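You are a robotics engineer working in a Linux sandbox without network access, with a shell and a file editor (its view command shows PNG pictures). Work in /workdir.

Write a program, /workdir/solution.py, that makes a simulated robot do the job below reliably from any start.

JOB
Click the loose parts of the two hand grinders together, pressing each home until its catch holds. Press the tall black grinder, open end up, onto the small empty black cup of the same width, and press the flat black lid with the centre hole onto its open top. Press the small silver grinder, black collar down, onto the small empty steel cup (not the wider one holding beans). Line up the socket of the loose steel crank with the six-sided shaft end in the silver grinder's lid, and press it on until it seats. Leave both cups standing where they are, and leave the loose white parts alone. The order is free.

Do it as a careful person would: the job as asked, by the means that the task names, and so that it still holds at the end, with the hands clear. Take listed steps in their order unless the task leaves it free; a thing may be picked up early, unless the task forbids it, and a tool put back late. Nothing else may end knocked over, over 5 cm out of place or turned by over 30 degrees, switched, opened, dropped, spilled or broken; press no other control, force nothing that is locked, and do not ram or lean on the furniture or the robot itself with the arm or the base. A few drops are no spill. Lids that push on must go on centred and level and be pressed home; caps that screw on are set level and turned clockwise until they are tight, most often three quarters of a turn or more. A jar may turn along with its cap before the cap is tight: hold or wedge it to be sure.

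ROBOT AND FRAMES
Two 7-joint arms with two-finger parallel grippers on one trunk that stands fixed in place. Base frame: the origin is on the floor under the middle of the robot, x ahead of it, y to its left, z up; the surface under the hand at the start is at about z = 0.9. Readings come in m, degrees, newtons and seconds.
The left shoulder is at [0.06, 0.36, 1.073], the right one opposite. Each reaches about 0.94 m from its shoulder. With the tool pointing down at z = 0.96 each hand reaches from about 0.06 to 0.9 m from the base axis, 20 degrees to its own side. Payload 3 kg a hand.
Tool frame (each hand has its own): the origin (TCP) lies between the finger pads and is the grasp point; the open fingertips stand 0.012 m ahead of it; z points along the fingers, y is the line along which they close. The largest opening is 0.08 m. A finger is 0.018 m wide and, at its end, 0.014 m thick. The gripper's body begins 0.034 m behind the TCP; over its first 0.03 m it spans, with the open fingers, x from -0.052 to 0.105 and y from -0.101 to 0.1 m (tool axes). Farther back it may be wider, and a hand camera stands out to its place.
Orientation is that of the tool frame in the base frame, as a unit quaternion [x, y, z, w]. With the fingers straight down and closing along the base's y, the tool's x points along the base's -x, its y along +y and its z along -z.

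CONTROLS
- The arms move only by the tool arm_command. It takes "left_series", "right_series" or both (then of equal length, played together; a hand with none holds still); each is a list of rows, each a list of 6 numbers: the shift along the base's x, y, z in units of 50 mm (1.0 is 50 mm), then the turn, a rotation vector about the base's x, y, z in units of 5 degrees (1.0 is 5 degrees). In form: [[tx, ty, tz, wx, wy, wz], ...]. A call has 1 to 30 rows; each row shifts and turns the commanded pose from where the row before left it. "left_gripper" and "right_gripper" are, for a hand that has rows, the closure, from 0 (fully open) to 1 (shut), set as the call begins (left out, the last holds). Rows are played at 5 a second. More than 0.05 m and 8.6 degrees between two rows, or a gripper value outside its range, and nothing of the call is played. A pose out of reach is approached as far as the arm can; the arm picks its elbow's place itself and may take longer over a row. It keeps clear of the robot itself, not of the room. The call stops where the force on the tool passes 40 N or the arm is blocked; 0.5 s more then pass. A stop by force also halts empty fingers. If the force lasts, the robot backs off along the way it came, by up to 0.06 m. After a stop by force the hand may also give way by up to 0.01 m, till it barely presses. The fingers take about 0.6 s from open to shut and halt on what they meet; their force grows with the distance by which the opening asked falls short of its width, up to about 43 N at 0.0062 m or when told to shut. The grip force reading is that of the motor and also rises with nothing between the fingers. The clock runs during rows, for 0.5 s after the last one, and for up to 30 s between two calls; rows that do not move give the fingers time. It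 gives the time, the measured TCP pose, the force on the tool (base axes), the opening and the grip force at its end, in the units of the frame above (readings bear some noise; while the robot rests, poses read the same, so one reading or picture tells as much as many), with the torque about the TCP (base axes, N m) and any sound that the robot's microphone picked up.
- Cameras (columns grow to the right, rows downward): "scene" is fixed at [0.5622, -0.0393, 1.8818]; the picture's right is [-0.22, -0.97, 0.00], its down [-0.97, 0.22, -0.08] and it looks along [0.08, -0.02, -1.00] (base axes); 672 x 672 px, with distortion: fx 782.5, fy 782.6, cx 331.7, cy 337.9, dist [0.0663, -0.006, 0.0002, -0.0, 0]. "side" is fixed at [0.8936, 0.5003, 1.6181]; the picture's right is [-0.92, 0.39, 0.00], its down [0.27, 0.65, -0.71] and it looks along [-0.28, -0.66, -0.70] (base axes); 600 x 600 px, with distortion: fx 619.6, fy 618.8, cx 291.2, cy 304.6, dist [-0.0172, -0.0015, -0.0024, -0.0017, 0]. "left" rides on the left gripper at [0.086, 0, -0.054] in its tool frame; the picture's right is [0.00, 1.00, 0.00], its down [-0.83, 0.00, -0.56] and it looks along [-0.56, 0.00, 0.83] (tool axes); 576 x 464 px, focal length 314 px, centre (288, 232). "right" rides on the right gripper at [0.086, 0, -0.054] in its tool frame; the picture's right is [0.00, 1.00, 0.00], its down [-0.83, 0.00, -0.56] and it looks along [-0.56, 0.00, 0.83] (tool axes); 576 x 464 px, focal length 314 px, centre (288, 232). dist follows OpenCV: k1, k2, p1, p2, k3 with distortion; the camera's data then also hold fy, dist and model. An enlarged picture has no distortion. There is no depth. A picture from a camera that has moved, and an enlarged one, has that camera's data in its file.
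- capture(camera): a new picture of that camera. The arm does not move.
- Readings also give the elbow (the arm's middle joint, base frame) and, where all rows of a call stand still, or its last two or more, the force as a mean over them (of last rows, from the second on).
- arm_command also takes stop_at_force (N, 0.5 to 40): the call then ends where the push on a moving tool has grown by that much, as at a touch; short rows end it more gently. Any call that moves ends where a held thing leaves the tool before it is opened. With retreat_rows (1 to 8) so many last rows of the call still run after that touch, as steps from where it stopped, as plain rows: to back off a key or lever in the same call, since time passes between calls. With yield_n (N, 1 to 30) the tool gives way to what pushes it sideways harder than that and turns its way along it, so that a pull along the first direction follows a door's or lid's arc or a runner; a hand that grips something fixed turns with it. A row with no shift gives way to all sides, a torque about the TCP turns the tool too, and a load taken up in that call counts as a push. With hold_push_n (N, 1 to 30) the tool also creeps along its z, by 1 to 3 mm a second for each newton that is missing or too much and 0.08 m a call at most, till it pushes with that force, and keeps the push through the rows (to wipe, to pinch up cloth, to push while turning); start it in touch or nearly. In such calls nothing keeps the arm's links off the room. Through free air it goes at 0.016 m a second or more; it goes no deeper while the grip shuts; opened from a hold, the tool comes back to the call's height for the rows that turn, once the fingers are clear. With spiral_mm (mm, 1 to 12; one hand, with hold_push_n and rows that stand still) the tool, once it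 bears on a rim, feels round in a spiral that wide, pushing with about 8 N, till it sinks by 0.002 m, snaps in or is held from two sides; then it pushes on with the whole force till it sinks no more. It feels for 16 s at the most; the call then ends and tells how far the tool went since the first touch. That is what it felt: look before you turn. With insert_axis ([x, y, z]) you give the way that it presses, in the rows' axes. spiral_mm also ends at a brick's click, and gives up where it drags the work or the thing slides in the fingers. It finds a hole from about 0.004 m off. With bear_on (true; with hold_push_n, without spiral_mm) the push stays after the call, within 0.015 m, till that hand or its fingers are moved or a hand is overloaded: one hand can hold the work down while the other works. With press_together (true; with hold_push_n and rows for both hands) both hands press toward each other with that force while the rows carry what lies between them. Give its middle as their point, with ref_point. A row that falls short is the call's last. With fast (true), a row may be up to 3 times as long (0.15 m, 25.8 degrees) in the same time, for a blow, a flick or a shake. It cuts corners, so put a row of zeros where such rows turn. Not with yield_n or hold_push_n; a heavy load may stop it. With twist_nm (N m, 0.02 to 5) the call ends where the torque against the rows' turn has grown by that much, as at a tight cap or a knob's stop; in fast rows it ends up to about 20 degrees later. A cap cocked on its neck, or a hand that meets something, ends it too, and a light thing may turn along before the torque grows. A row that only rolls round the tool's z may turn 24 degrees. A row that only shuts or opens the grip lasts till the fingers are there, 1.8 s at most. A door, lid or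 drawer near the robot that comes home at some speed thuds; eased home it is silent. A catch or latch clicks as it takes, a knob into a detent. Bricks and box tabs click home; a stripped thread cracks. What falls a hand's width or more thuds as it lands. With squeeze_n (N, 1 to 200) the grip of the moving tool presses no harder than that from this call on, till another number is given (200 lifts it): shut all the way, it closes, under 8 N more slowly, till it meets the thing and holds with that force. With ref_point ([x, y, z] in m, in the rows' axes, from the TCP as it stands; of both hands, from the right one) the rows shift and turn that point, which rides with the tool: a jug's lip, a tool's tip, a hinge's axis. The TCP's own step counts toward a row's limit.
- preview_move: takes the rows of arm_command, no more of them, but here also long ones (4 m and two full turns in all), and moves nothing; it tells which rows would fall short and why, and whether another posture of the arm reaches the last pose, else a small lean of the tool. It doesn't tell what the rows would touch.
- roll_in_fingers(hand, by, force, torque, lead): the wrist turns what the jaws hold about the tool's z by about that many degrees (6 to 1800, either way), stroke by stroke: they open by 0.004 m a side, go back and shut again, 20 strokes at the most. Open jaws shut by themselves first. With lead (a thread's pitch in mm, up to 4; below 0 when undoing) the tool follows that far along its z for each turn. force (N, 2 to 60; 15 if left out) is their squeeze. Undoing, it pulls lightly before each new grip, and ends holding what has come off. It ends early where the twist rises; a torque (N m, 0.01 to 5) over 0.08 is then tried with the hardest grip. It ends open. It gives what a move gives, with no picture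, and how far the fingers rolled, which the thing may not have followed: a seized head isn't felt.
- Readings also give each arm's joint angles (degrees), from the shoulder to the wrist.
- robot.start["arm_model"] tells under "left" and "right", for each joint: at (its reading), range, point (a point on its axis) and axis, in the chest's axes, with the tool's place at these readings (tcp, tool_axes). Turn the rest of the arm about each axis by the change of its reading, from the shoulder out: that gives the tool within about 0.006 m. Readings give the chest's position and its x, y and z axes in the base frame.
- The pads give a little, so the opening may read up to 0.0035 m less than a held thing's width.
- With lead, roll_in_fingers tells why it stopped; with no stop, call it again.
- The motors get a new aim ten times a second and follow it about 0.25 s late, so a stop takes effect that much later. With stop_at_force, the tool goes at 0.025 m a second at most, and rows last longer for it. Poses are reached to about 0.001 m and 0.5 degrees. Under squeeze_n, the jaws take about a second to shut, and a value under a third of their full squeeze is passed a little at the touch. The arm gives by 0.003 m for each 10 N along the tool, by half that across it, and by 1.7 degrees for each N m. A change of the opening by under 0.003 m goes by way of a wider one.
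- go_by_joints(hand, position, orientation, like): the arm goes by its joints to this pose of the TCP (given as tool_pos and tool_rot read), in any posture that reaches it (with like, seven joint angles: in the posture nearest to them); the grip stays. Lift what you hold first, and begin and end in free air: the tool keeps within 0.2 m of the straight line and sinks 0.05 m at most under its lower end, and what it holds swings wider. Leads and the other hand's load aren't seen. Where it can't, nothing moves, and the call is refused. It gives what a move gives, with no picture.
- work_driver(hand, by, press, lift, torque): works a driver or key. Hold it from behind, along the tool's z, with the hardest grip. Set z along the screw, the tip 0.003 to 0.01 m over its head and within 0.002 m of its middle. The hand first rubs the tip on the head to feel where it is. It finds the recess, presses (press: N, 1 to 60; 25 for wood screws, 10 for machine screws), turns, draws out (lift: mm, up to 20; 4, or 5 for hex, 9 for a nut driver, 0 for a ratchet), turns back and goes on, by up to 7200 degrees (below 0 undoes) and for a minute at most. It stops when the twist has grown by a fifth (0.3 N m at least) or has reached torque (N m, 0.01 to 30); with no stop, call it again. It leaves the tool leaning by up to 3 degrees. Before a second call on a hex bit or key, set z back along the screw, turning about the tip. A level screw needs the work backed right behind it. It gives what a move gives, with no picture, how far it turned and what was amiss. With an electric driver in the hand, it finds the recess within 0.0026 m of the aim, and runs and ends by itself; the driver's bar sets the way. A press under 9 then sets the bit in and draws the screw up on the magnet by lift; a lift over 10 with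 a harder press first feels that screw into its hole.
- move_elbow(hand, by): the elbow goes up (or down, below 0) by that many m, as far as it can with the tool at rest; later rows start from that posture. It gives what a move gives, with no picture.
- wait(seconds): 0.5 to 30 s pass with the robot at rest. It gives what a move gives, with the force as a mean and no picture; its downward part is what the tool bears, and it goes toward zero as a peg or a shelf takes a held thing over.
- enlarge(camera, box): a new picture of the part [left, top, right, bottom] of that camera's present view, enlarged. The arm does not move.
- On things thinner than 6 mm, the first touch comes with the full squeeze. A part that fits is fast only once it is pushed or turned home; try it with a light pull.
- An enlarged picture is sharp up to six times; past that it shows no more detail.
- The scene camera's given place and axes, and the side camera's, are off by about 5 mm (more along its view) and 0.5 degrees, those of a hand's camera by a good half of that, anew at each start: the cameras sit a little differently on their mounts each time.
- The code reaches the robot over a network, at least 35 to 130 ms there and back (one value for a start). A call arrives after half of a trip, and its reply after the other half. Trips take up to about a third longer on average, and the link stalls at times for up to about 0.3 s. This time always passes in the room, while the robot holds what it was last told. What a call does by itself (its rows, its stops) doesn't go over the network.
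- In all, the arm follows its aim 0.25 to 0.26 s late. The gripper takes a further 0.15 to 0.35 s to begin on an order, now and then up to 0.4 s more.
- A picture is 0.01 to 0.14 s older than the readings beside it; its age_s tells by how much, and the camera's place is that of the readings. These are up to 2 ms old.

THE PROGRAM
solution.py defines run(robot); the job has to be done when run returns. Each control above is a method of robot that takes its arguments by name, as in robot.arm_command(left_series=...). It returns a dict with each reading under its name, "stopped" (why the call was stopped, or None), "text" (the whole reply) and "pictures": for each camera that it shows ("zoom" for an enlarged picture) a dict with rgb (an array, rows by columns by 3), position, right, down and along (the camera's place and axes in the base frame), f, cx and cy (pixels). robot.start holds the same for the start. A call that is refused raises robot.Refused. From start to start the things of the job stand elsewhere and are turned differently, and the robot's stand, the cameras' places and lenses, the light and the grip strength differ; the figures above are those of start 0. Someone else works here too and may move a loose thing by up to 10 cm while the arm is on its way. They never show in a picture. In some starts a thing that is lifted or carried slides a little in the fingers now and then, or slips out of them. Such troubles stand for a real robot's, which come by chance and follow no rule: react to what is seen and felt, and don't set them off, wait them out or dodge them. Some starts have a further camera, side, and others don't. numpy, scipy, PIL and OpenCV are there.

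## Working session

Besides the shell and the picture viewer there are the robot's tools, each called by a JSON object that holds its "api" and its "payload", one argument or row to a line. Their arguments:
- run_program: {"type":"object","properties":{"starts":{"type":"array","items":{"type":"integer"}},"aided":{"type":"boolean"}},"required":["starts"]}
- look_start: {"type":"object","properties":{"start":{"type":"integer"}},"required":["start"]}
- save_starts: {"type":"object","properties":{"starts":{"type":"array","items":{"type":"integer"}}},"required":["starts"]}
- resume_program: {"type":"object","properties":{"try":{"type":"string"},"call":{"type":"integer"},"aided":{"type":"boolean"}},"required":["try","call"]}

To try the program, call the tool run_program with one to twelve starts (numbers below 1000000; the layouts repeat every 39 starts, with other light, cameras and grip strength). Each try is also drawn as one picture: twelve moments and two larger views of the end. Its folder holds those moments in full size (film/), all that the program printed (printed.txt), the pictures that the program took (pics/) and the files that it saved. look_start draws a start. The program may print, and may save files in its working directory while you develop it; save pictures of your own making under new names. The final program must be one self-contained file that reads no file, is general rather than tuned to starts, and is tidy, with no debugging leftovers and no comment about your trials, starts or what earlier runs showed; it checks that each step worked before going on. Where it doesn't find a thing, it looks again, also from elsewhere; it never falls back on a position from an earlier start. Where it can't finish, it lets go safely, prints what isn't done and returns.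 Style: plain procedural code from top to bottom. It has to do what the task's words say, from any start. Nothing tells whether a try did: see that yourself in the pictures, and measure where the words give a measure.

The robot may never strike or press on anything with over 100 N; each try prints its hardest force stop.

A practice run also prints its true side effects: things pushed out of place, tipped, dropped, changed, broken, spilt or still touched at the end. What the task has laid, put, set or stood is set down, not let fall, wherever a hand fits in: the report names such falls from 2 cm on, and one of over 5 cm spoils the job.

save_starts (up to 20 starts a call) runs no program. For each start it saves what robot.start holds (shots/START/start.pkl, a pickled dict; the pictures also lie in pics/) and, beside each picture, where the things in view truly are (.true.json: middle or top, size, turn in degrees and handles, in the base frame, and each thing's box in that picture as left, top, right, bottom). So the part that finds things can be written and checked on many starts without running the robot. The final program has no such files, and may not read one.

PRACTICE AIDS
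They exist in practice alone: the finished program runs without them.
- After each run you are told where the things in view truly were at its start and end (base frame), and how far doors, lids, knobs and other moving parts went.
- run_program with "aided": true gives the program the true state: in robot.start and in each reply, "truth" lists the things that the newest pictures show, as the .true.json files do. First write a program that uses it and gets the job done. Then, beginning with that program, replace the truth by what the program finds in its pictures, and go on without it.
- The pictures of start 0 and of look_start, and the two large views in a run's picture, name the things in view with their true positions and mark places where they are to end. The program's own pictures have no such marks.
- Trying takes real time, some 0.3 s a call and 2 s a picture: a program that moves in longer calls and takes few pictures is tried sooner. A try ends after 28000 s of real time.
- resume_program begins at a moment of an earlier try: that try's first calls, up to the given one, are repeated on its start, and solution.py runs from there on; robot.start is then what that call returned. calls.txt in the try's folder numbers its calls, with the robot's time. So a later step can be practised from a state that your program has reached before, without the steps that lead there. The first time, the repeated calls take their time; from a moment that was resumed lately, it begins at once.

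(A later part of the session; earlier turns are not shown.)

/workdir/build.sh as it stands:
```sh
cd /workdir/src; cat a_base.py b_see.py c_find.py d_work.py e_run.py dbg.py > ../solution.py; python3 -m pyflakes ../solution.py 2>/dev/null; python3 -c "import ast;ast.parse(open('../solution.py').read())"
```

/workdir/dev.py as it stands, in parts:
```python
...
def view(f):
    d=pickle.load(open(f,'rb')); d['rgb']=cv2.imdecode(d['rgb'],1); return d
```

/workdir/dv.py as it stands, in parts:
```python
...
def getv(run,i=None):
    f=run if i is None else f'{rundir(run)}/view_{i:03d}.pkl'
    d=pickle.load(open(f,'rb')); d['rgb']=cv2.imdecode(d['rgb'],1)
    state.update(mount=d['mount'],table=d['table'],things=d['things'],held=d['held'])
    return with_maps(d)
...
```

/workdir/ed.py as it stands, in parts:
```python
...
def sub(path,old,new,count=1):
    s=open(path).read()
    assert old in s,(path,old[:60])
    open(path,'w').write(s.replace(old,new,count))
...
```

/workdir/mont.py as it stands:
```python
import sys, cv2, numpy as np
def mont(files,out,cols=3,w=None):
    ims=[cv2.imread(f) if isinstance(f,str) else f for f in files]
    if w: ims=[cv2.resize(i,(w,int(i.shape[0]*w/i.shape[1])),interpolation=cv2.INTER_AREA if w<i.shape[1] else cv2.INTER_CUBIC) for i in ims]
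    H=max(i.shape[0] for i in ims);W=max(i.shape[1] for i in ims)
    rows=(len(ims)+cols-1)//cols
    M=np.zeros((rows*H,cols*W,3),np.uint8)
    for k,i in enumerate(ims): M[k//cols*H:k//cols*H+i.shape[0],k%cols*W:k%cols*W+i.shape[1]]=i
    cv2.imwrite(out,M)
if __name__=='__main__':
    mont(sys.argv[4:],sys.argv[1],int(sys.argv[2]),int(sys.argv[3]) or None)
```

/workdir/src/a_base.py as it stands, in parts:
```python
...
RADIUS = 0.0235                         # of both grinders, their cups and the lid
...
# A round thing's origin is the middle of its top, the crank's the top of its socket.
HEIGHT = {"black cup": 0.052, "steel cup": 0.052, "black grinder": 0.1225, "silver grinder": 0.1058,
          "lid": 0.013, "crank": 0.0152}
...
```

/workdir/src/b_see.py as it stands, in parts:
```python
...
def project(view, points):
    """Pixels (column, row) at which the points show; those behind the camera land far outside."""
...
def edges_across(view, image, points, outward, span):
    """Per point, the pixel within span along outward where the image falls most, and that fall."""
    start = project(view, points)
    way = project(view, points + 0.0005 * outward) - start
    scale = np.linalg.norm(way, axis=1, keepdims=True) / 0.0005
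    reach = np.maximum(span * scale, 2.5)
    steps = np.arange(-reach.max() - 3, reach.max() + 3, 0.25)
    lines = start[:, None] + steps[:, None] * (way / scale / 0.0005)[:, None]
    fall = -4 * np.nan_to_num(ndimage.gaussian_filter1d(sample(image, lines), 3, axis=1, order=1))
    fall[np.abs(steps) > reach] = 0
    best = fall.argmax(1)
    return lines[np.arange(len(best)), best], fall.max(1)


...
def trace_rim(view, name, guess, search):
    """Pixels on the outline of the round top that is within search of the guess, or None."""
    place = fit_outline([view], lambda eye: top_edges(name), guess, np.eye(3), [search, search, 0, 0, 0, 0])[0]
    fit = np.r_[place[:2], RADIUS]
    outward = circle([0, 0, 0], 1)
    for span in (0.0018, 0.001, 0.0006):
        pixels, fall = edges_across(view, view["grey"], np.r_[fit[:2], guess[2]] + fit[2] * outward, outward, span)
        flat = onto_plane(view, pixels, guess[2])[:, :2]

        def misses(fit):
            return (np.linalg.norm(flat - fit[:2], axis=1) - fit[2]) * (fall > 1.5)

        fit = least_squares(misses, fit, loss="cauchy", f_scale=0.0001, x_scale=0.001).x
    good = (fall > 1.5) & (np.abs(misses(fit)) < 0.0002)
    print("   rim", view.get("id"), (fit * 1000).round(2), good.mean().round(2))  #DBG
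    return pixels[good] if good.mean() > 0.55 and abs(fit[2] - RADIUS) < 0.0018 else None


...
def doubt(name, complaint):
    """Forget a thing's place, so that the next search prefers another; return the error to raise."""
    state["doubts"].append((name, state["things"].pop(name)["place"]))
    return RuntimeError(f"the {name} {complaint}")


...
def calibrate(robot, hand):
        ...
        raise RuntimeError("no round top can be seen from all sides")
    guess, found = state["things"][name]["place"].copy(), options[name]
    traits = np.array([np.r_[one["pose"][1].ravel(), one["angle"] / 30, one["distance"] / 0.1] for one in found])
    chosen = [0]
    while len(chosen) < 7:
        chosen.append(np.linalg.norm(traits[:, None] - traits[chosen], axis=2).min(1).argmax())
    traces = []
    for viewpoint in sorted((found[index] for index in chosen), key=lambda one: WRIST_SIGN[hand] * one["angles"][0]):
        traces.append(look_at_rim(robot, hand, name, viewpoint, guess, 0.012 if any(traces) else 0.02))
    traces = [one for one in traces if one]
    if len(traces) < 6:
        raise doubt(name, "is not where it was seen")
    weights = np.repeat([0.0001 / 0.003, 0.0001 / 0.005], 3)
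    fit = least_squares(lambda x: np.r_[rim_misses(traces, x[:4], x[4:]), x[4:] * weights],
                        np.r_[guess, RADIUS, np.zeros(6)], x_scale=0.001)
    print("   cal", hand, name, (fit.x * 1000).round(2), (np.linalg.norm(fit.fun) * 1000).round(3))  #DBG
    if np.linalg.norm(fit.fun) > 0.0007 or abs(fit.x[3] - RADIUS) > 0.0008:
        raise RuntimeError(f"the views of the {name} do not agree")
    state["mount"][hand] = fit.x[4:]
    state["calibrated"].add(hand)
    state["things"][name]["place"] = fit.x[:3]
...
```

```bash
cd /workdir; sed -n 1,270p src/d_work.py
```

```text
# ---------------------------------------------------------------- choosing a grip

def fingertip(lean, inset):
    """A point on the fingertips' end, in the tool frame, that nears their lowest edge as the tool leans."""
    return np.array([np.clip(lean * 0.0004, inset - FINGER_WIDTH / 2, FINGER_WIDTH / 2 - inset), 0, FINGERTIP])


def grips_of(name, across):
    """The tool's poses in the part's frame from which the jaws hold it well and leave its joint free."""
    if across:
        return [(-depth * UP, attitude(0, lean)) for depth in (0.025, 0.045, 0.07)
                for lean in (-105, -90, -75, 75, 90, 105)]
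    if "grinder" in name:
        leans = np.arange(50, 71, 5) if is_fallen(name) else np.arange(0, 36, 5)
        depths = np.minimum((PALM - RADIUS * np.sin(np.radians(leans))) / np.cos(np.radians(leans)), 0.027)
        return [(-depth * UP, attitude(0, lean)) for depth, lean in zip(depths, leans)]
    if is_fallen(name):
        return []
    target, leans = ([0, 0, -0.0068], range(-45, 16, 5)) if name == "lid" else ([0.002, 0, -0.0055], range(-25, 41, 5))
    return [(target - attitude(0, lean) @ fingertip(lean, 0.002), attitude(0, lean)) for lean in leans]


def lean_of(axes):
    return np.degrees(np.arctan2(-axes[2, 0], -axes[2, 2]))


def tool_for(grip, place, axes):
    """The tool's pose at which a part in this grip has the given pose."""
    return place + axes @ grip[0], axes @ grip[1]


def grip_on(tool, place, axes):
    return (tool[0] - place) @ axes, axes.T @ tool[1]


def held_pose(hand):
    (place, axes), grip = tool_pose(hand), state["held"][hand]["grip"]
    return place - axes @ grip[1].T @ grip[0], axes @ grip[1].T


def load_of(name, grip):
    """Balls in the tool frame that cover a part in this grip."""
    return placed(balls_of(name), -grip[0] @ grip[1], grip[1].T)


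def cheapest(hand, name, grip, poses, columns, load=None, wider=0):
    """Of the poses that the part may have, the one that suits the arm best: (cost, pose)."""
    best = (np.inf, None)
    for pose in poses:
        low, axes = tool_for(grip, *pose)
        high = low + 0.045 * UP
        if not in_reach(hand, high, axes) or not in_reach(hand, low, axes):
            continue
        room = min(clearance(hand, spot, axes, columns, WIDTH[name] + 0.02 + wider, load) for spot in (low, high))
        twist = abs(tool_angles(hand, low, axes)[0] - bearing(hand, low))
        cost = 3000 * max(0, 0.025 - room) + 0.03 * twist + 300 * max(0, stretch(hand, high, axes) - 0.66) + whim()
        if room > 0.003 and cost < best[0]:
            best = (cost, pose)
    return best


ANY_TURN = np.array([turn("z", heading) for heading in range(0, 360, 12)])


def home_of(name):
    """Where the part's origin is once it is pressed home."""
    return state["things"][SEAT[name]]["place"] + RISE[name] * UP


def rolled(axes, grip):
    """The axes of a lying grinder, rolled so that the grip comes from above."""
    return axes if (axes @ grip[1])[2, 2] < 0 else axes @ turn("z", 180)


def best_pick(hand, name, grip, wider=0):
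    place, axes = state["things"][name]["place"], state["things"][name]["axes"]
    turns = [axes] if name == "crank" else [rolled(axes, grip)] if abs(axes[2, 2]) < 0.5 else ANY_TURN @ axes
    return cheapest(hand, name, grip, [(place, axes) for axes in turns], obstacles(without=[name]), wider=wider)


def best_put(hand, name, grip):
    shaft = state["things"][SEAT[name]]["axes"]
    turns = [shaft @ turn("z", heading) for heading in range(0, 360, 60)] if name == "crank" else ANY_TURN
    return cheapest(hand, name, grip, [(home_of(name), axes) for axes in turns],
                    obstacles(without=[name, SEAT[name]]), load_of(name, grip))


def best_rest(hand, name, grip, spot, laid_for):
    """The best pose for the part on the table, its middle at the spot; a grinder may be laid handy for a hand."""
    rest, height = rests_of(name)[0] if laid_for or name == "crank" else (np.eye(3), HEIGHT[name])
    turns = ANY_TURN @ rest
    if laid_for:
        headings = bearing(laid_for, spot) + WRIST_SIGN[laid_for] * np.arange(130, 181, 10)
        turns = [rolled(turn("z", heading) @ rest, grip) for heading in headings]
    poses = [(np.r_[spot - (axes @ middle_of(name))[:2], state["table"] + height], axes) for axes in turns]
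    return cheapest(hand, name, grip, poses, obstacles(without=[name]), load_of(name, grip))


def plan(name, hands=HANDS, aside=None):
    """The hand, grip and poses with which the part is best brought to its seat, or aside (spot, laid for)."""
    plans = []
    for hand in hands:
        for grip in grips_of(name, aside and aside[1]):
            cost, pick = best_pick(hand, name, grip)
            if pick is None:
                continue
            put_cost, put = best_rest(hand, name, grip, *aside) if aside else best_put(hand, name, grip)
            lean = lean_of(pick[1] @ grip[1]) if aside else lean_of(grip[1])
            cost += put_cost + 0.4 * abs(lean) + 3 * max(0, -5 - lean) * (name == "crank")
            if put is not None:
                plans.append({"name": name, "hand": hand, "grip": grip, "pick": pick, "put": put, "aside": aside,
                              "cost": cost})
    return min(plans, key=lambda one: one["cost"], default=None)


def cost_after(choice):
    """What the choice and the cheapest way to finish after it cost together."""
    name, things, loose = choice["name"], state["things"], state["loose"]
    state["things"] = {**things, name: dict(zip(("place", "axes"), choice["put"]))}
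    state["loose"] = loose - {name} if choice["aside"] is None else loose
    early_crank = 20 * (name == "crank" and bool(state["loose"]))
    cost = choice["cost"] + early_crank + best_choice()[0]
    state["things"], state["loose"] = things, loose
    return cost


def open_jobs():
    """The loose parts whose places, and whose seats' places, are known."""
    return [name for name in sorted(state["loose"]) if name in state["things"] and SEAT[name] in state["things"]]


def best_choice():
    """The cost of the cheapest order for the loose parts, and the plan for the first of them."""
    choices = [plan(name) for name in open_jobs() if SEAT[name] not in state["loose"]]
    costs = [(cost_after(choice), choice) for choice in choices if choice]
    return min(costs, key=lambda one: one[0], default=(sum(1000 + 300 * is_fallen(name) for name in open_jobs()), None))


def free_places(name, near, pull=0.1):
    """Spots on the table with room round them for the part; the best first."""
    spots = level_grid(*AREA, state["table"], 0.02).reshape(-1, 3)
    room = np.minimum(gaps_to(obstacles(without=[name]), np.c_[spots, np.zeros(len(spots))]), from_edge(spots) - 0.03)
    reach = np.min([np.linalg.norm(spots - shoulder, axis=1) for shoulder in SHOULDER.values()], 0)
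    worth = np.minimum(room, 0.12) - pull * np.linalg.norm((spots - near)[:, :2], axis=1) - np.maximum(reach - 0.75, 0)
    places = []
    for spot in spots[np.argsort(-worth)[:200], :2]:
        if all(np.linalg.norm(spot - place) > 0.08 for place in places):
            places.append(spot)
    return places


def asides_for(name):
    """Free spots near the part and near its seat, and for a fallen grinder the hands that it may be laid for."""
    spots = [spot for near in (name, SEAT[name]) for spot in free_places(name, state["things"][near]["place"])[:2]]
    if not is_fallen(name):
        return [(spot, None) for spot in np.unique(spots, axis=0)]
    spots += free_places(name, np.array([0.65, 0, 0]), pull=0.5)[:2]
    return [(spot, laid_for) for spot in np.unique(spots, axis=0) for laid_for in (None, *HANDS) if "grinder" in name]


def next_choice():
    """The plan for the next move: a part to its seat or, where it would be hemmed in, to a free place."""
    costs = [best_choice()]
    if costs[0][0] > 150:
        choices = [plan(name, aside=aside) for name in open_jobs() for aside in asides_for(name)]
        for choice in filter(None, choices):
            unsteady = choice["name"] == "silver grinder" and not choice["aside"][1]
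            costs.append((cost_after(choice) + 50 + 100 * unsteady, choice))
    cost, choice = min((one for one in costs if one[1]), key=lambda one: one[0], default=(0, None))
    if not choice:
        raise RuntimeError("no loose part can be reached")
    print("PLAN", choice["name"], choice["hand"], round(lean_of(choice["grip"][1])), round(choice["cost"]), round(cost), choice["aside"])  #DBG
    return choice


# ---------------------------------------------------------------- taking a part

def has_moved(robot, hand, name):
    """Whether a new picture shows the thing off its known place, or does not show it."""
    thing = state["things"][name]

    def outline(eye):
        if name in state["loose"]:
            return edges_of(name, eye)
        return np.vstack([top_edges(name), wall_edges(RADIUS, -0.012, 0, eye)])

    view = close_up_of(robot, hand, outline, thing["place"], thing["axes"], 0.012)
    place, axes, score, stay = fit_outline([view], outline, thing["place"], thing["axes"],
                                           [0.012, 0.012, 0, 0, 0, 6 * (name == "crank" or is_fallen(name))])
    print("   again", name, view["id"], ((place - thing["place"]) * 1000).round(2), round(angle_between(axes, thing["axes"]), 1), round(score, 2), round(stay, 2))  #DBG
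    shift = np.linalg.norm(place - thing["place"])
    return score < 0.2 or (shift > (0.003 if name in state["loose"] else 0.0013) and stay < 0.6 * score)


def measure_seat(robot, hand, name, heading):
    views = measure_top(robot, hand, SEAT[name], heading)
    if name == "crank":
        measure_shaft(views)


def measure_part(robot, hand, name, heading):
    """Measure a loose part; a lid that does not show its top is turned over if it shows its underside."""
    place, axes = state["things"][name]["place"], state["things"][name]["axes"]
    if name == "crank" or is_fallen(name):
        if not measure_lying(robot, hand, name, [(place, axes)], heading):
            raise doubt(name, "is not where it was seen")
        return
    try:
        measure_top(robot, hand, name, heading)
    except RuntimeError:
        if name == "lid" and measure_lying(robot, hand, name, [(place - HEIGHT[name] * UP, turn("x", 180))], heading):
            set_upright(robot, name)
        raise


def grasp(robot, hand, name, grip, axes, aside=None):
    """Close the jaws on the part below them, which is turned as the axes say, and lift it."""
    thing = state["things"][name]
    place, tool_axes = tool_for(grip, thing["place"], axes)
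    if lower(robot, hand, tool_pose(hand)[0][2] - place[2] - 0.003, 6, step=0.005):
        raise RuntimeError(f"the fingers met something on their way to the {name}")
    settle(robot, hand, place, tool_axes)
    set_jaws(robot, hand, 0)
    if abs(opening_of(hand) - WIDTH[name]) > 0.003:
        set_jaws(robot, hand, WIDTH[name] + 0.02)
        raise RuntimeError(f"the jaws did not close on the {name}")
    place, tool_axes = grip_on(tool_pose(hand), thing["place"], axes)
    grip = place * [1, 0, 1], attitude(0, lean_of(tool_axes))
    held = {"name": name, "grip": grip, "balls": load_of(name, grip), "aside": aside, "lying": is_fallen(name),
            "width": WIDTH[name], "skew": (np.zeros(3), np.eye(3)), "sure": True,
            "seat checked": is_fallen(name)}
    state["held"][hand] = held
    del state["things"][name]
    if shows_in_hand(hand):
        place, axes, _, _ = fit_held(robot, hand, [0.0006 if name == "crank" else 0.001, 0.0003, 0.001, 0.2, 0.7, 0.2])
        held["skew"] = grip_on((place, axes), *held_pose(hand))
    lift(robot, hand, 0.03)
    check_load(hand)


def take(robot, choice):
    """Go over the part, see that it is still there, and take it up as planned."""
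    name, hand = choice["name"], choice["hand"]
    place, axes = tool_for(choice["grip"], *choice["pick"])
    travel(robot, hand, place + 0.045 * UP, axes)
    set_jaws(robot, hand, WIDTH[name] + 0.02)
    if has_moved(robot, hand, name):
        raise RuntimeError(f"the {name} has moved")
    grasp(robot, hand, name, choice["grip"], choice["pick"][1], choice["aside"])


def fetch(robot, choice):
    """Measure a part and its seat, and take the part up."""
    name, hand = choice["name"], choice["hand"]
    park(robot, HANDS[hand == "left"])
    set_jaws(robot, hand, 0.08)
    calibrate(robot, hand)
    heading = tool_angles(hand, *tool_for(choice["grip"], *choice["pick"]))[0]
    if choice["aside"] is None:
        measure_seat(robot, hand, name, heading)
    measure_part(robot, hand, name, heading)
    choice = plan(name, [hand], choice["aside"])
    if not choice:
        raise RuntimeError(f"no grip on the {name} is in reach")
    take(robot, choice)


def shows_in_hand(hand):
```

```bash
cd /workdir; sed -n 271,520p src/d_work.py; cat src/e_run.py src/dbg.py; cat ed.py; cat ls.sh lg.sh
```

```text
    """Whether the hand's camera sees the held part's length, and not just its end."""
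    return abs(lean_of(state["held"][hand]["grip"][1])) < 73


def fit_held(robot, hand, spread):
    """Fit the held part's outline, skewed as the camera saw it when it was taken, to a new picture."""
    held = state["held"][hand]
    (place, axes), (skew_place, skew_axes) = held_pose(hand), held["skew"]

    def outline(eye):
        edges = edges_of(held["name"], eye)
        if held["name"] == "crank":   # the pads cover the sides of its head
            edges = edges[(np.abs(edges[:, 0, 1]) < 0.0058) | (edges[:, 0, 0] > 0.016)]
        return edges @ skew_axes.T + [skew_place, np.zeros(3)]

    view = close_up_of(robot, hand, outline, place, axes, min(spread[2], 0.02) + 0.002)
    fit = fit_outline([view], outline, place, axes, spread, axes)
    pixels = project(view, fit[0] + outline((camera_of(view)[0] - place) @ axes)[:, 0] @ fit[1].T)
    shown = max(0.5, np.isfinite(sample(view["light"], pixels)).mean())
    fit = fit[0], fit[1], fit[2] / shown, fit[3] / shown
    slide = fit[0] - TIP[held["name"]] * fit[1][:, 2] - place + TIP[held["name"]] * axes[:, 2]  #DBG
    print("   grip", held["name"], view["id"], "tip", (slide @ axes * 1000).round(2), "turn", Rotation.from_matrix(axes.T @ fit[1]).as_rotvec(degrees=True).round(1), round(fit[2], 2), round(fit[3], 2), true_grip(hand))  #DBG
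    return fit


def check_grip(robot, hand):
    """See how the part sits in the fingers and take note; say whether it has slid by much.

    A part slides up or down and swings about the pads, but hardly shifts across them.
    """
    held, before = state["held"][hand], held_pose(hand)
    spread = [0.007, 0.0003, 0.035, 0.2, 25, 0.2] if "grinder" in held["name"] else [0.0006, 0.0003, 0.006, 0.2, 15, 0.2]
    place, axes, score, stay = fit_held(robot, hand, spread)
    held["sure"] = score > 0.35
    if stay > 0.88 * score or not held["sure"]:
        return False
    print("SLID")  #DBG
    held["grip"] = grip_on(tool_pose(hand), place, axes)
    held["balls"] = load_of(held["name"], held["grip"])
    return np.linalg.norm(place - before[0]) > 0.003 or angle_between(axes, before[1]) > 3


# ---------------------------------------------------------------- making a joint

def sits_well(hand):
    """Whether the last look at the held part showed it clearly, with the pads on enough of it."""
    held = state["held"][hand]
    return held["sure"] and not ("grinder" in held["name"] and held["grip"][0][2] > 0.001)


def bring(robot, hand):
    """Carry the part over its seat and check both once more; return how the part is to be turned."""
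    held = state["held"][hand]
    name = held["name"]
    if skim(robot, hand, home_of(name)) and "grinder" in name:
        check_grip(robot, hand)
    for _ in range(5):
        _, pose = best_put(hand, name, held["grip"])
        if pose is None or not sits_well(hand):
            break
        place, axes = tool_for(held["grip"], *pose)
        ahead = np.cross(axes[:, 1], UP) * 0.0005 * max(0, -lean_of(axes))
        travel(robot, hand, place + ahead + (TIP[name] - RISE[name] + 0.03) * UP, axes)
        if check_grip(robot, hand) or not sits_well(hand):
            continue
        if held["seat checked"] or not has_moved(robot, hand, SEAT[name]):
            held["seat checked"] = False
            return pose[1]
        measure_seat(robot, hand, name, tool_angles(hand, place, axes)[0])
        held["seat checked"] = True
    put_down(robot, hand)
    raise RuntimeError(f"the {name} cannot be brought to its seat in this grip")


def tip_offset(hand):
    """Where the held part's leading end is against its place at home."""
    name, (place, axes) = state["held"][hand]["name"], held_pose(hand)
    return place - TIP[name] * (axes[:, 2] - UP) - home_of(name)


def feel_in(robot, hand, axes, clicks, misses):
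    """Sink the part into its seat and say whether it went in.

    Each landing on the rim makes that spot an unlikely place for the opening, and the
    next try goes where the opening is then most likely to be.
    """
    held = state["held"][hand]
    name, grip = held["name"], held["grip"]
    way = TIP[name] - RISE[name]
    tip = (-TIP[name] * UP - grip[0]) @ grip[1]
    spots = level_grid([-0.003, -0.003], [0.00305, 0.00305], 0, 0.0001)
    above = way + 0.004
    for _ in range(5):
        odds = (1 + (spots ** 2).sum(2) / 0.0007 ** 2) ** -2
        for miss in misses:
            odds *= 1 - 0.85 * np.exp(-(np.linalg.norm((spots - miss)[..., :2], axis=2) / 0.0006) ** 4)
        aim = spots.reshape(-1, 3)[ndimage.gaussian_filter(odds, 4).argmax()]
        settle(robot, hand, *tool_for(grip, home_of(name) + aim + above * UP, axes), point=tip)
        if not creep(robot, hand, above + 0.006):
            raise RuntimeError(f"the {name} found no seat under it")
        landing = tip_offset(hand)
        print("FEEL", name, (aim * 1000).round(1), (landing * 1000).round(1))  #DBG
        if state["clicks"] > clicks or landing[2] < 0.6 * way:
            return True
        misses.append(landing)
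        above = max(landing[2], way - 0.001) + 0.0025
        lift(robot, hand, 0.003)
    return False


def press(robot, hand, clicks, forces, way):
    """Press straight down, harder each time, till more than so many clicks have been heard."""
    for force in forces:
        lower(robot, hand, way + 0.0006 * force, force)
        print("PRESS", force, (tool_pose(hand)[0] * 1000).round(1), state["clicks"] - clicks)  #DBG
        if state["clicks"] > clicks:
            return True
    return False


def release(robot, hand):
    """Open the jaws, note where the part stays, and rise clear of it."""
    name, (place, axes) = state["held"][hand]["name"], held_pose(hand)
    state["things"][name] = {"place": place, "axes": axes if name == "crank" or axes[2, 2] < 0.5 else np.eye(3)}
    state["held"][hand] = None
    set_jaws(robot, hand, WIDTH[name] + 0.02)
    lift(robot, hand, 0.04 if "grinder" in name else 0.02)


def put_down(robot, hand):
    """Set the held part down on a free place of the table."""
    held = state["held"][hand]
    name = held["name"]
    asides = [(spot, hand if held["lying"] else None) for spot in free_places(name, tool_pose(hand)[0], pull=0.5)]
    for aside in filter(None, [held["aside"], *asides]):
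        _, pose = best_rest(hand, name, held["grip"], *aside)
        if pose is not None:
            break
    else:
        raise RuntimeError(f"there is no free place for the {name}")
    if held["aside"]:
        skim(robot, hand, tool_for(held["grip"], *pose)[0])
    for _ in range(3):
        travel(robot, hand, *tool_for(held["grip"], pose[0] + 0.03 * UP, pose[1]))
        if not shows_in_hand(hand) or not check_grip(robot, hand):
            break
    creep(robot, hand, 0.06)
    release(robot, hand)


def press_with_fingertips(robot, hand, name, clicks):
    """Push a part that is already in its seat the rest of the way, with shut fingers on its middle."""
    axes = state["aim"][hand][1]
    place = state["things"][name]["place"] - axes @ fingertip(lean_of(axes), 0)
    set_jaws(robot, hand, 0)
    settle(robot, hand, place + 0.006 * UP, axes)
    home = press(robot, hand, clicks, (12, 20, 30), 0.012)
    print("HOME", name, ((tool_pose(hand)[0] + axes @ fingertip(lean_of(axes), 0) - home_of(name)) * 1000).round(1), home)  #DBG
    lift(robot, hand, 0.03)
    return home


def press_home(robot, hand, axes, clicks):
    """Press the part that has entered its seat and let it go; if it does not click, hold it again."""
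    name, grip = state["held"][hand]["name"], state["held"][hand]["grip"]
    clicked = press(robot, hand, clicks, (12, 20, 30) if "grinder" in name else (8,), 0.008)
    print("LEFT", name, (tip_offset(hand) * 1000).round(1))  #DBG
    if not clicked and ("grinder" in name or tip_offset(hand)[2] > 0.5 * (TIP[name] - RISE[name])):
        return False
    release(robot, hand)
    if "grinder" in name or press_with_fingertips(robot, hand, name, clicks):
        return True
    set_jaws(robot, hand, WIDTH[name] + 0.02)
    grasp(robot, hand, name, grip, axes)
    return False


def fit_in(robot, hand):
    """Bring the held part to its seat and press it in till its catch clicks."""
    name, misses = state["held"][hand]["name"], []
    for _ in range(5):
        axes, clicks = bring(robot, hand), state["clicks"]
        if feel_in(robot, hand, axes, clicks, misses) and press_home(robot, hand, axes, clicks):
            state["things"][name]["place"][2] = home_of(name)[2]
            state["loose"].remove(name)
            print("DONE", name)  #DBG
            return
        lift(robot, hand, 0.025)
    put_down(robot, hand)
    raise RuntimeError(f"the {name} did not go home")


# ---------------------------------------------------------------- righting a fallen crank or lid

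def righting_plan(name):
    """The hand, the tool's pose to pinch a fallen crank's knob or an upturned lid, and its pose with that upright."""
    place, axes = state["things"][name]["place"], state["things"][name]["axes"]
    pinch = place + axes @ (KNOB + 0.004 * UP if name == "crank" else np.zeros(3))
    heading = np.degrees(np.arctan2(axes[1, 2], axes[0, 2])) if name == "crank" else 0
    upright = (KNOB, attitude(180, 30 - CRANK_PITCH)) if name == "crank" else (0.004 * UP, attitude(0, 30))
    plans = []
    for hand in HANDS:
        picks = []
        for lean in range(-45, 1, 5):
            tool_axes = attitude(heading, lean)
            low = np.r_[pinch[:2], state["table"] + 0.001 - tool_axes[2] @ fingertip(2 * lean, 0)]
            grip = grip_on((low + (name == "lid") * np.array([0.006, 0, 0]) * np.sin(np.radians(-lean)), tool_axes),
                           place, axes)
            cost, pose = best_pick(hand, name, grip, 0.012 * (name == "crank"))
            if pose is not None:
                picks.append((cost + 2 * lean, tool_for(grip, *pose)))
        for spot in free_places(name, place)[:4] if picks else []:
            cost, pose = best_rest(hand, name, upright, spot, False)
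            if pose is None:
                continue
            (pick_cost, pick), (end, end_axes) = min(picks, key=lambda one: one[0]), tool_for(upright, *pose)
            if in_reach(hand, end + HANGING[name] * (UP - np.cross(UP, end_axes[:, 1])), end_axes):
                plans.append((pick_cost + cost + 50 * np.linalg.norm(spot - place[:2]), hand, pick, (end, end_axes)))
    return min(plans, key=lambda one: one[0], default=[None])[1:]


def set_upright(robot, name):
    """Pinch the part lightly, tip it up and drag it down over the table, so that it swings round between the pads."""
    found = righting_plan(name)
    if not found:
        return
    hand, pick, (place, axes) = found
    park(robot, HANDS[hand == "left"])
    travel(robot, hand, pick[0] + 0.045 * UP, pick[1])
    width = KNOB_SIZE[0] if name == "crank" else WIDTH[name]
    set_jaws(robot, hand, width + 0.016)
    if has_moved(robot, hand, name) or lower(robot, hand, 0.045, 6, step=0.005):
        raise RuntimeError(f"the {name} is not as it was seen")
    set_jaws(robot, hand, 0, squeeze=12)
    del state["things"][name]
    hanging, back = HANGING[name], np.cross(UP, axes[:, 1])
    lift(robot, hand, hanging - 0.015)
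    state["held"][hand] = {"name": name, "balls": np.array([[0, 0, 0, hanging - 0.028]]), "width": width - 0.008}
    try:
        travel(robot, hand, np.r_[(place - hanging * back)[:2], state["table"] + hanging], axes, exact=False)
    finally:
        for _ in range(25):
            if tool_pose(hand)[0][2] < place[2] + 0.003 or not state["held"][hand]:
                break
            play(robot, hand, [np.r_[0.0016 * back, 0, 0, 0]] * 5, hold_push_n=4, insert_axis=[0, 0, -1])
        state["held"][hand] = None
        set_jaws(robot, hand, width + 0.016)
    raise RuntimeError(f"the {name} has been turned over and has to be found again")


# ---------------------------------------------------------------- the job

def begin(robot):
    shape = level_grid(*AREA, 0, COARSE).shape[:2]
    state.update(reply=robot.start, lens=robot.start["pictures"], clicks=0, table=0.9, tables=[], things={},
                 loose=set(SEAT), held=dict.fromkeys(HANDS), mount={hand: np.zeros(6) for hand in HANDS},
                 calibrated=set(), clutter=np.zeros(shape, bool), doubts=[], unreached=[], setbacks=0,
                 random=np.random.default_rng(0))
    state["aim"] = {hand: tool_pose(hand) for hand in HANDS}
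    map_room(np.zeros(shape))


def holding_hand():
    return next((hand for hand in HANDS if state["held"][hand]), None)


def work(robot):
    """Find the things and join them; raises at the first step that does not work."""
    hand = holding_hand()
    if hand and follow_seat(robot, hand) and state["held"][hand]["aside"] is None:
        measure_seat(robot, hand, state["held"][hand]["name"], tool_angles(hand, *tool_pose(hand))[0])
        fit_in(robot, hand)
    elif hand:
        put_down(robot, hand)
    survey(robot)
    for name in open_jobs():
        if "grinder" not in name and is_fallen(name):
            set_upright(robot, name)
    for _ in range(8):
        if not state["loose"]:
            return
        choice = next_choice()
        fetch(robot, choice)
        (fit_in if choice["aside"] is None else put_down)(robot, choice["hand"])
    raise RuntimeError("the parts were only moved about")


def finish(robot):
    """Let go of what is still held, bring both hands clear, and tell what is not done."""
    for hand in HANDS:
        try:
            if state["held"][hand]:
                put_down(robot, hand)
        except (RuntimeError, robot.Refused) as trouble:
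            print(trouble)
        if state["held"][hand]:
            lower(robot, hand, tool_pose(hand)[0][2] - state["table"], 4, step=0.005)
            release(robot, hand)
        try:
            rise(robot, hand)
            park(robot, hand)
        except (RuntimeError, robot.Refused) as trouble:
            print(trouble)
    for name in sorted(state["loose"]):
        print(f"not done: the {name} is not on the {SEAT[name]}")


def run(robot):
    begin(robot)
    while state["loose"] and state["setbacks"] < PATIENCE:
        try:
            work(robot)
        except (RuntimeError, robot.Refused) as trouble:
            print("ERR", trouble)
            state["setbacks"] += 1
    finish(robot)
    capture(robot, "scene"); print("END", state["loose"], state["setbacks"], state["clicks"], " " * 3000)  #DBG
import pickle, os  #DBG
np.set_printoptions(precision=4, suppress=True, linewidth=200)  #DBG
def trace(hand, r, options):  #DBG
    extra = [l[:150] for l in r['text'].split('\n') if not l.startswith(('time_s', 'left_', 'right_', 'chest', 'stopped')) and 'joints allow' not in l]  #DBG
    print(f"{r['time_s']:.1f}", hand[0], *r[hand + '_tool_pos'], tool_angles(hand, *tool_pose(hand)).round(1), 'F', *r[hand + '_contact_force'], 'T', *r[hand + '_torque'], 'g', r[hand + '_finger_gap'], 'e', ((tool_pose(hand)[0] - state['aim'][hand][0]) * 1000).round(1), options or '', (r['stopped'] or '')[:330], extra or '')  #DBG
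def keep(view):  #DBG
    state['n'] = state.get('n', 0) + 1  #DBG
    view['id'] = state['n']  #DBG
    d = dict(view, truth=state['truth'], mount={k: v.copy() for k, v in state['mount'].items()}, table=state['table'], time=state['reply']['time_s'], held=pickle.loads(pickle.dumps(state['held'])), things=pickle.loads(pickle.dumps(state['things'])), gap=view['hand'] and opening_of(view['hand']))  #DBG
    d['rest'] = {k: state[k] for k in ('loose', 'clutter', 'outline', 'tables', 'calibrated', 'doubts', 'setbacks', 'unreached') if k in state}  #DBG
    d['rest']['heights'] = (state['room'] < 0).sum(0).astype(np.uint8)  #DBG
    d['rgb'] = cv2.imencode('.png', view['rgb'])[1]  #DBG
    pickle.dump(d, open(f"view_{state['n']:03d}.pkl", 'wb'))  #DBG
TN={'black grinder':'tall coffee grinder','silver grinder':'small coffee grinder','lid':'tall grinder lid','crank':'small grinder crank handle'}  #DBG
def true_grip(hand):  #DBG
    p, A = held_pose(hand)  #DBG
    return [('TRUE', ((np.array(t['centre']) - p) @ A * 1000).round(1), t.get('yaw'), t.get('tilt')) for t in state['truth'] or [] if t['name'] == TN[state['held'][hand]['name']]]  #DBG
def show(robot, hand, name):  #DBG
    for t in state['truth'] or []:  #DBG
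        if t['name'] == TN[name]: print('   TRUE', name, state['n'], t['centre'], t.get('yaw'), t.get('tilt'))  #DBG
import re
def sub(path,old,new,count=1):
    s=open(path).read()
    assert old in s,(path,old[:60])
    open(path,'w').write(s.replace(old,new,count))
def redef(path,name,new):
    s=open(path).read()
    start=re.search(r'^def '+name+r'\(',s,re.M).start()
    end=re.search(r'\n\n\n(?=\S)|\Z',s[start:]).start()+start
    if new.strip(): s=s[:start]+new.strip('\n')+(s[end:] if end<len(s) else '\n')
    else: s=s[:start]+s[end:].lstrip('\n')
    open(path,'w').write(s)
A,B,C,D,E=['/workdir/src/'+n+'.py' for n in ('a_base','b_see','c_find','d_work','e_run')]
# a short form of a run's print-out
grep '^ERR\|^PLAN\|^DONE\|^END\|^SLID\|^not done\|^FEEL\|Error' runs/$1/printed.txt | sed 's/array//; s/ grinder//g; s/^FEEL.*/f/; s/  */ /g' | cut -c1-${2:-90} | tr '\n' '|' | sed 's/f|/f/g; s/|PLAN/\nPLAN/g'; echo
# the non-motion lines of a run's print-out
grep -v '^[0-9.]* [lr] ' runs/$1/printed.txt | grep -v '^$' | grep -v '^   rim\|^SURVEY' | sed 's/array//; s/  */ /g; s/ grinder//; s/\[ /[/g' | cut -c1-${2:-150}
```

```bash
cd /workdir; ls runs/034_start19 | head -50; tail -5 runs/034_start19/calls.txt | cut -c1-250; cat dv.py; cat res.py
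```

```text
calls.txt
film
film.png
pics
printed.txt
solution.py
view_001.pkl
view_002.pkl
view_003.pkl
view_004.pkl
view_005.pkl
view_006.pkl
view_007.pkl
view_008.pkl
view_009.pkl
view_010.pkl
view_011.pkl
view_012.pkl
view_013.pkl
view_014.pkl
view_015.pkl
view_016.pkl
32 84.9 s enlarge
33 88.7 s arm_command
34 88.8 s enlarge
35 93.6 s arm_command
36 93.7 s enlarge
# loads the current sources into this namespace for offline work
import sys, glob, pickle, json, os
for _f in ('a_base','b_see','c_find','d_work'):
    if os.path.exists(f'/workdir/src/{_f}.py'): exec(''.join(l for l in open(f'/workdir/src/{_f}.py') if '#DBG' not in l or 'state["found"]' in l or (os.environ.get('V') and ('print' in l or 'slide =' in l))))
np.set_printoptions(precision=4,suppress=True,linewidth=200)
from mont import mont
def rundir(run): return f'/workdir/runs/{run}' if os.path.isdir(f'/workdir/runs/{run}') else glob.glob(f'/workdir/runs/{run}*')[0]
def getv(run,i=None):
    f=run if i is None else f'{rundir(run)}/view_{i:03d}.pkl'
    d=pickle.load(open(f,'rb')); d['rgb']=cv2.imdecode(d['rgb'],1)
    state.update(mount=d['mount'],table=d['table'],things=d['things'],held=d['held'])
    return with_maps(d)
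def tru(d,name):
    for t in d['truth'] or []:
        if t['name']==name: return t
def oview(d,O,U,V,ur,vr,s=12,tick=5):
    u=np.arange(ur[0]*s,ur[1]*s)/s/1000; v=np.arange(vr[1]*s,vr[0]*s,-1)/s/1000
    P=np.array(O)+u[None,:,None]*np.array(U)+v[:,None,None]*np.array(V)
    uv=project(d,P).astype(np.float32)
    im=cv2.remap(d['rgb'][:,:,::-1].copy(),uv[...,0],uv[...,1],cv2.INTER_CUBIC)
    for a in range(ur[0],ur[1]):
        if a%tick==0:
            cv2.putText(im,str(a),((a-ur[0])*s-8,12),0,.4,(255,0,0))
            for b in range(vr[0],vr[1]):
                if b%tick==0: cv2.circle(im,((a-ur[0])*s,(vr[1]-b)*s),1,(0,0,255),-1)
    for b in range(vr[0],vr[1]):
        if b%tick==0: cv2.putText(im,str(b),(0,(vr[1]-b)*s+4),0,.4,(255,0,0))
    return im
def draw(d,pts=(),pix=(),k=1):
    im=cv2.resize(d['rgb'][:,:,::-1].copy(),None,fx=k,fy=k,interpolation=cv2.INTER_CUBIC)
    for q,c in [(project(d,p),(255,0,255)) for p in pts]+[(p,(0,255,0)) for p in pix]:
        for u in np.reshape(q,(-1,2)):
            if np.isfinite(u).all() and np.abs(u).max()<1e4: cv2.circle(im,tuple(((u+.5)*k*16-8).astype(int).tolist()),16,c,-1,cv2.LINE_AA,4)
    cv2.putText(im,str(d.get('id')),(5,25),0,.8,(255,255,0),2)
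    return im
# python3 res.py RUN VIEW [extra.py]: prints the call to resume at, and builds a solution that restores the state of that view
import sys,pickle,re,subprocess
run,vid=sys.argv[1],int(sys.argv[2])
f=f'/workdir/runs/{run}/view_{vid:03d}.pkl'; d=pickle.load(open(f,'rb'))
calls=[l.split() for l in open(f'/workdir/runs/{run}/calls.txt') if l[0].isdigit()]
c=[x for x in calls if x[3]=='arm_command' and float(x[1])<=d['time']+0.051][-1]
print('resume',run,'call',c[:4])
subprocess.run('sh build.sh',shell=True)
s=open('solution.py').read()+f'''
old_begin=begin
def begin(robot):
    old_begin(robot)
    d=pickle.load(open({f!r},'rb'))
    state.update(mount=d['mount'],table=d['table'],things=d['things'],held=d['held'],n=300)
    state.update(d['rest'])
    map_room(d['rest']['heights']*COARSE)
    state['lens']={{h:robot.capture(camera=h)['pictures'][h] for h in HANDS}}
    for k in ('scene','side'):
        try: state['lens'][k]=robot.capture(camera=k)['pictures'][k]
        except robot.Refused: pass
'''
if len(sys.argv)>3: s+=open(sys.argv[3]).read()
open('solution.py','w').write(s)
```

```bash
cd /workdir; cat > t9.py <<'EOF'
from dv import *
import resource,time
resource.setrlimit(resource.RLIMIT_AS,(4<<30,4<<30))
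v=getv('034_start19',16)
guess=np.array([0.63679,-0.39273,0.952])
old=edges_across
def edges_across(view,image,points,outward,span):
    start = project(view, points); way = project(view, points + 0.0005 * outward) - start
    scale = np.linalg.norm(way, axis=1) / 0.0005
    print('reach',(span*scale).max(), points.mean(0))
    if (span*scale).max()>1e4: raise SystemExit
    return old(view,image,points,outward,span)
print(trace_rim(v,'steel cup',guess,0.012))
EOF
python3 t9.py
```

```text
None
```

```bash
cd /workdir; cat > t9.py <<'EOF'
import dv
from dv import *
import resource,time
resource.setrlimit(resource.RLIMIT_AS,(4<<30,4<<30))
v=getv('034_start19',16)
old=edges_across
def ea(view,image,points,outward,span):
    start = project(view, points); way = project(view, points + 0.0005 * outward) - start
    scale = np.linalg.norm(way, axis=1) / 0.0005
    print('reach',(span*scale).max(), points.mean(0))
    if (span*scale).max()>1e4: return points[:,:2]*0, np.zeros(len(points))
    return old(view,image,points,outward,span)
dv.edges_across=ea
for d in np.arange(-3,4)*1e-5:
  guess=np.array([0.63679+d,-0.39273,0.952])
  print(trace_rim(v,'steel cup',guess,0.012))
EOF
python3 t9.py
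```

```text
reach 11.624380405673417 [ 0.6241 -0.3934  0.952 ]
reach 8393.61635265193 [18.3131 10.6663  0.952 ]
reach 5036.169811591158 [18.3131 10.6663  0.952 ]
None
reach 11.624210862795005 [ 0.6241 -0.3934  0.952 ]
reach 8399.74019680586 [30.7027 18.4177  0.952 ]
reach 5039.844118083516 [30.7027 18.4177  0.952 ]
None
reach 11.624384301197633 [ 0.6241 -0.3934  0.952 ]
reach 8393.616352653818 [18.3112 10.6659  0.952 ]
reach 5036.169811592291 [18.3112 10.6659  0.952 ]
None
reach 11.624402074463635 [ 0.6241 -0.3934  0.952 ]
reach 8399.740196875904 [32.5554 19.5779  0.952 ]
reach 5039.844118125542 [32.5554 19.5779  0.952 ]
None
reach 11.624400445645021 [ 0.6241 -0.3934  0.952 ]
reach 120230.18128915149 [27.1633 16.2026  0.952 ]
reach 72138.1087734909 [27.1633 16.2026  0.952 ]
None
reach 11.624389259789949 [ 0.6241 -0.3934  0.952 ]
reach 8392.688261954494 [13.8883  7.8982  0.952 ]
reach 5035.612957172696 [13.8883  7.8982  0.952 ]
None
reach 11.624389203267977 [ 0.6241 -0.3934  0.952 ]
reach 8393.616352655708 [15.6584  9.0053  0.952 ]
reach 5036.169811593425 [15.6584  9.0053  0.952 ]
None
```

```bash
cd /workdir; python3 - <<'EOF'
from ed import *
sub(B,'''        fit = least_squares(misses, fit, loss="cauchy", f_scale=0.0001, x_scale=0.001).x
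''','''        fit = least_squares(misses, fit, loss="cauchy", f_scale=0.0001, x_scale=0.001).x
        if np.abs(fit - [*place[:2], RADIUS]).max() > 0.005:
            print("   rim", view.get("id"), "lost")  #DBG
            return None
''')
sub(B,"reach = np.maximum(span * scale, 2.5)","reach = np.clip(span * scale, 2.5, 100)")
sub(B,'''0.012 if any(traces) else 0.02))
    traces = [one for one in traces if one]
    if len(traces) < 6:
        raise doubt(name, "is not where it was seen")
''','''0.012 if any(traces) else 0.02))
        if traces.count(None) > 1:
            raise doubt(name, "is not where it was seen")
    traces = [one for one in traces if one]
''')
sub(E,'''        except (RuntimeError, robot.Refused) as trouble:
            print("ERR", trouble)''','''        except (RuntimeError, ValueError, robot.Refused) as trouble:
            print("ERR", trouble)''')
EOF
python3 - <<'EOF'
import numpy as np
t=[({'a':np.zeros(3)},np.zeros((4,2))),None]
print(t.count(None))
EOF
python3 t9.py | tail -3; sh build.sh
```

```text
1
None
reach 11.624389203267977 [ 0.6241 -0.3934  0.952 ]
None
```

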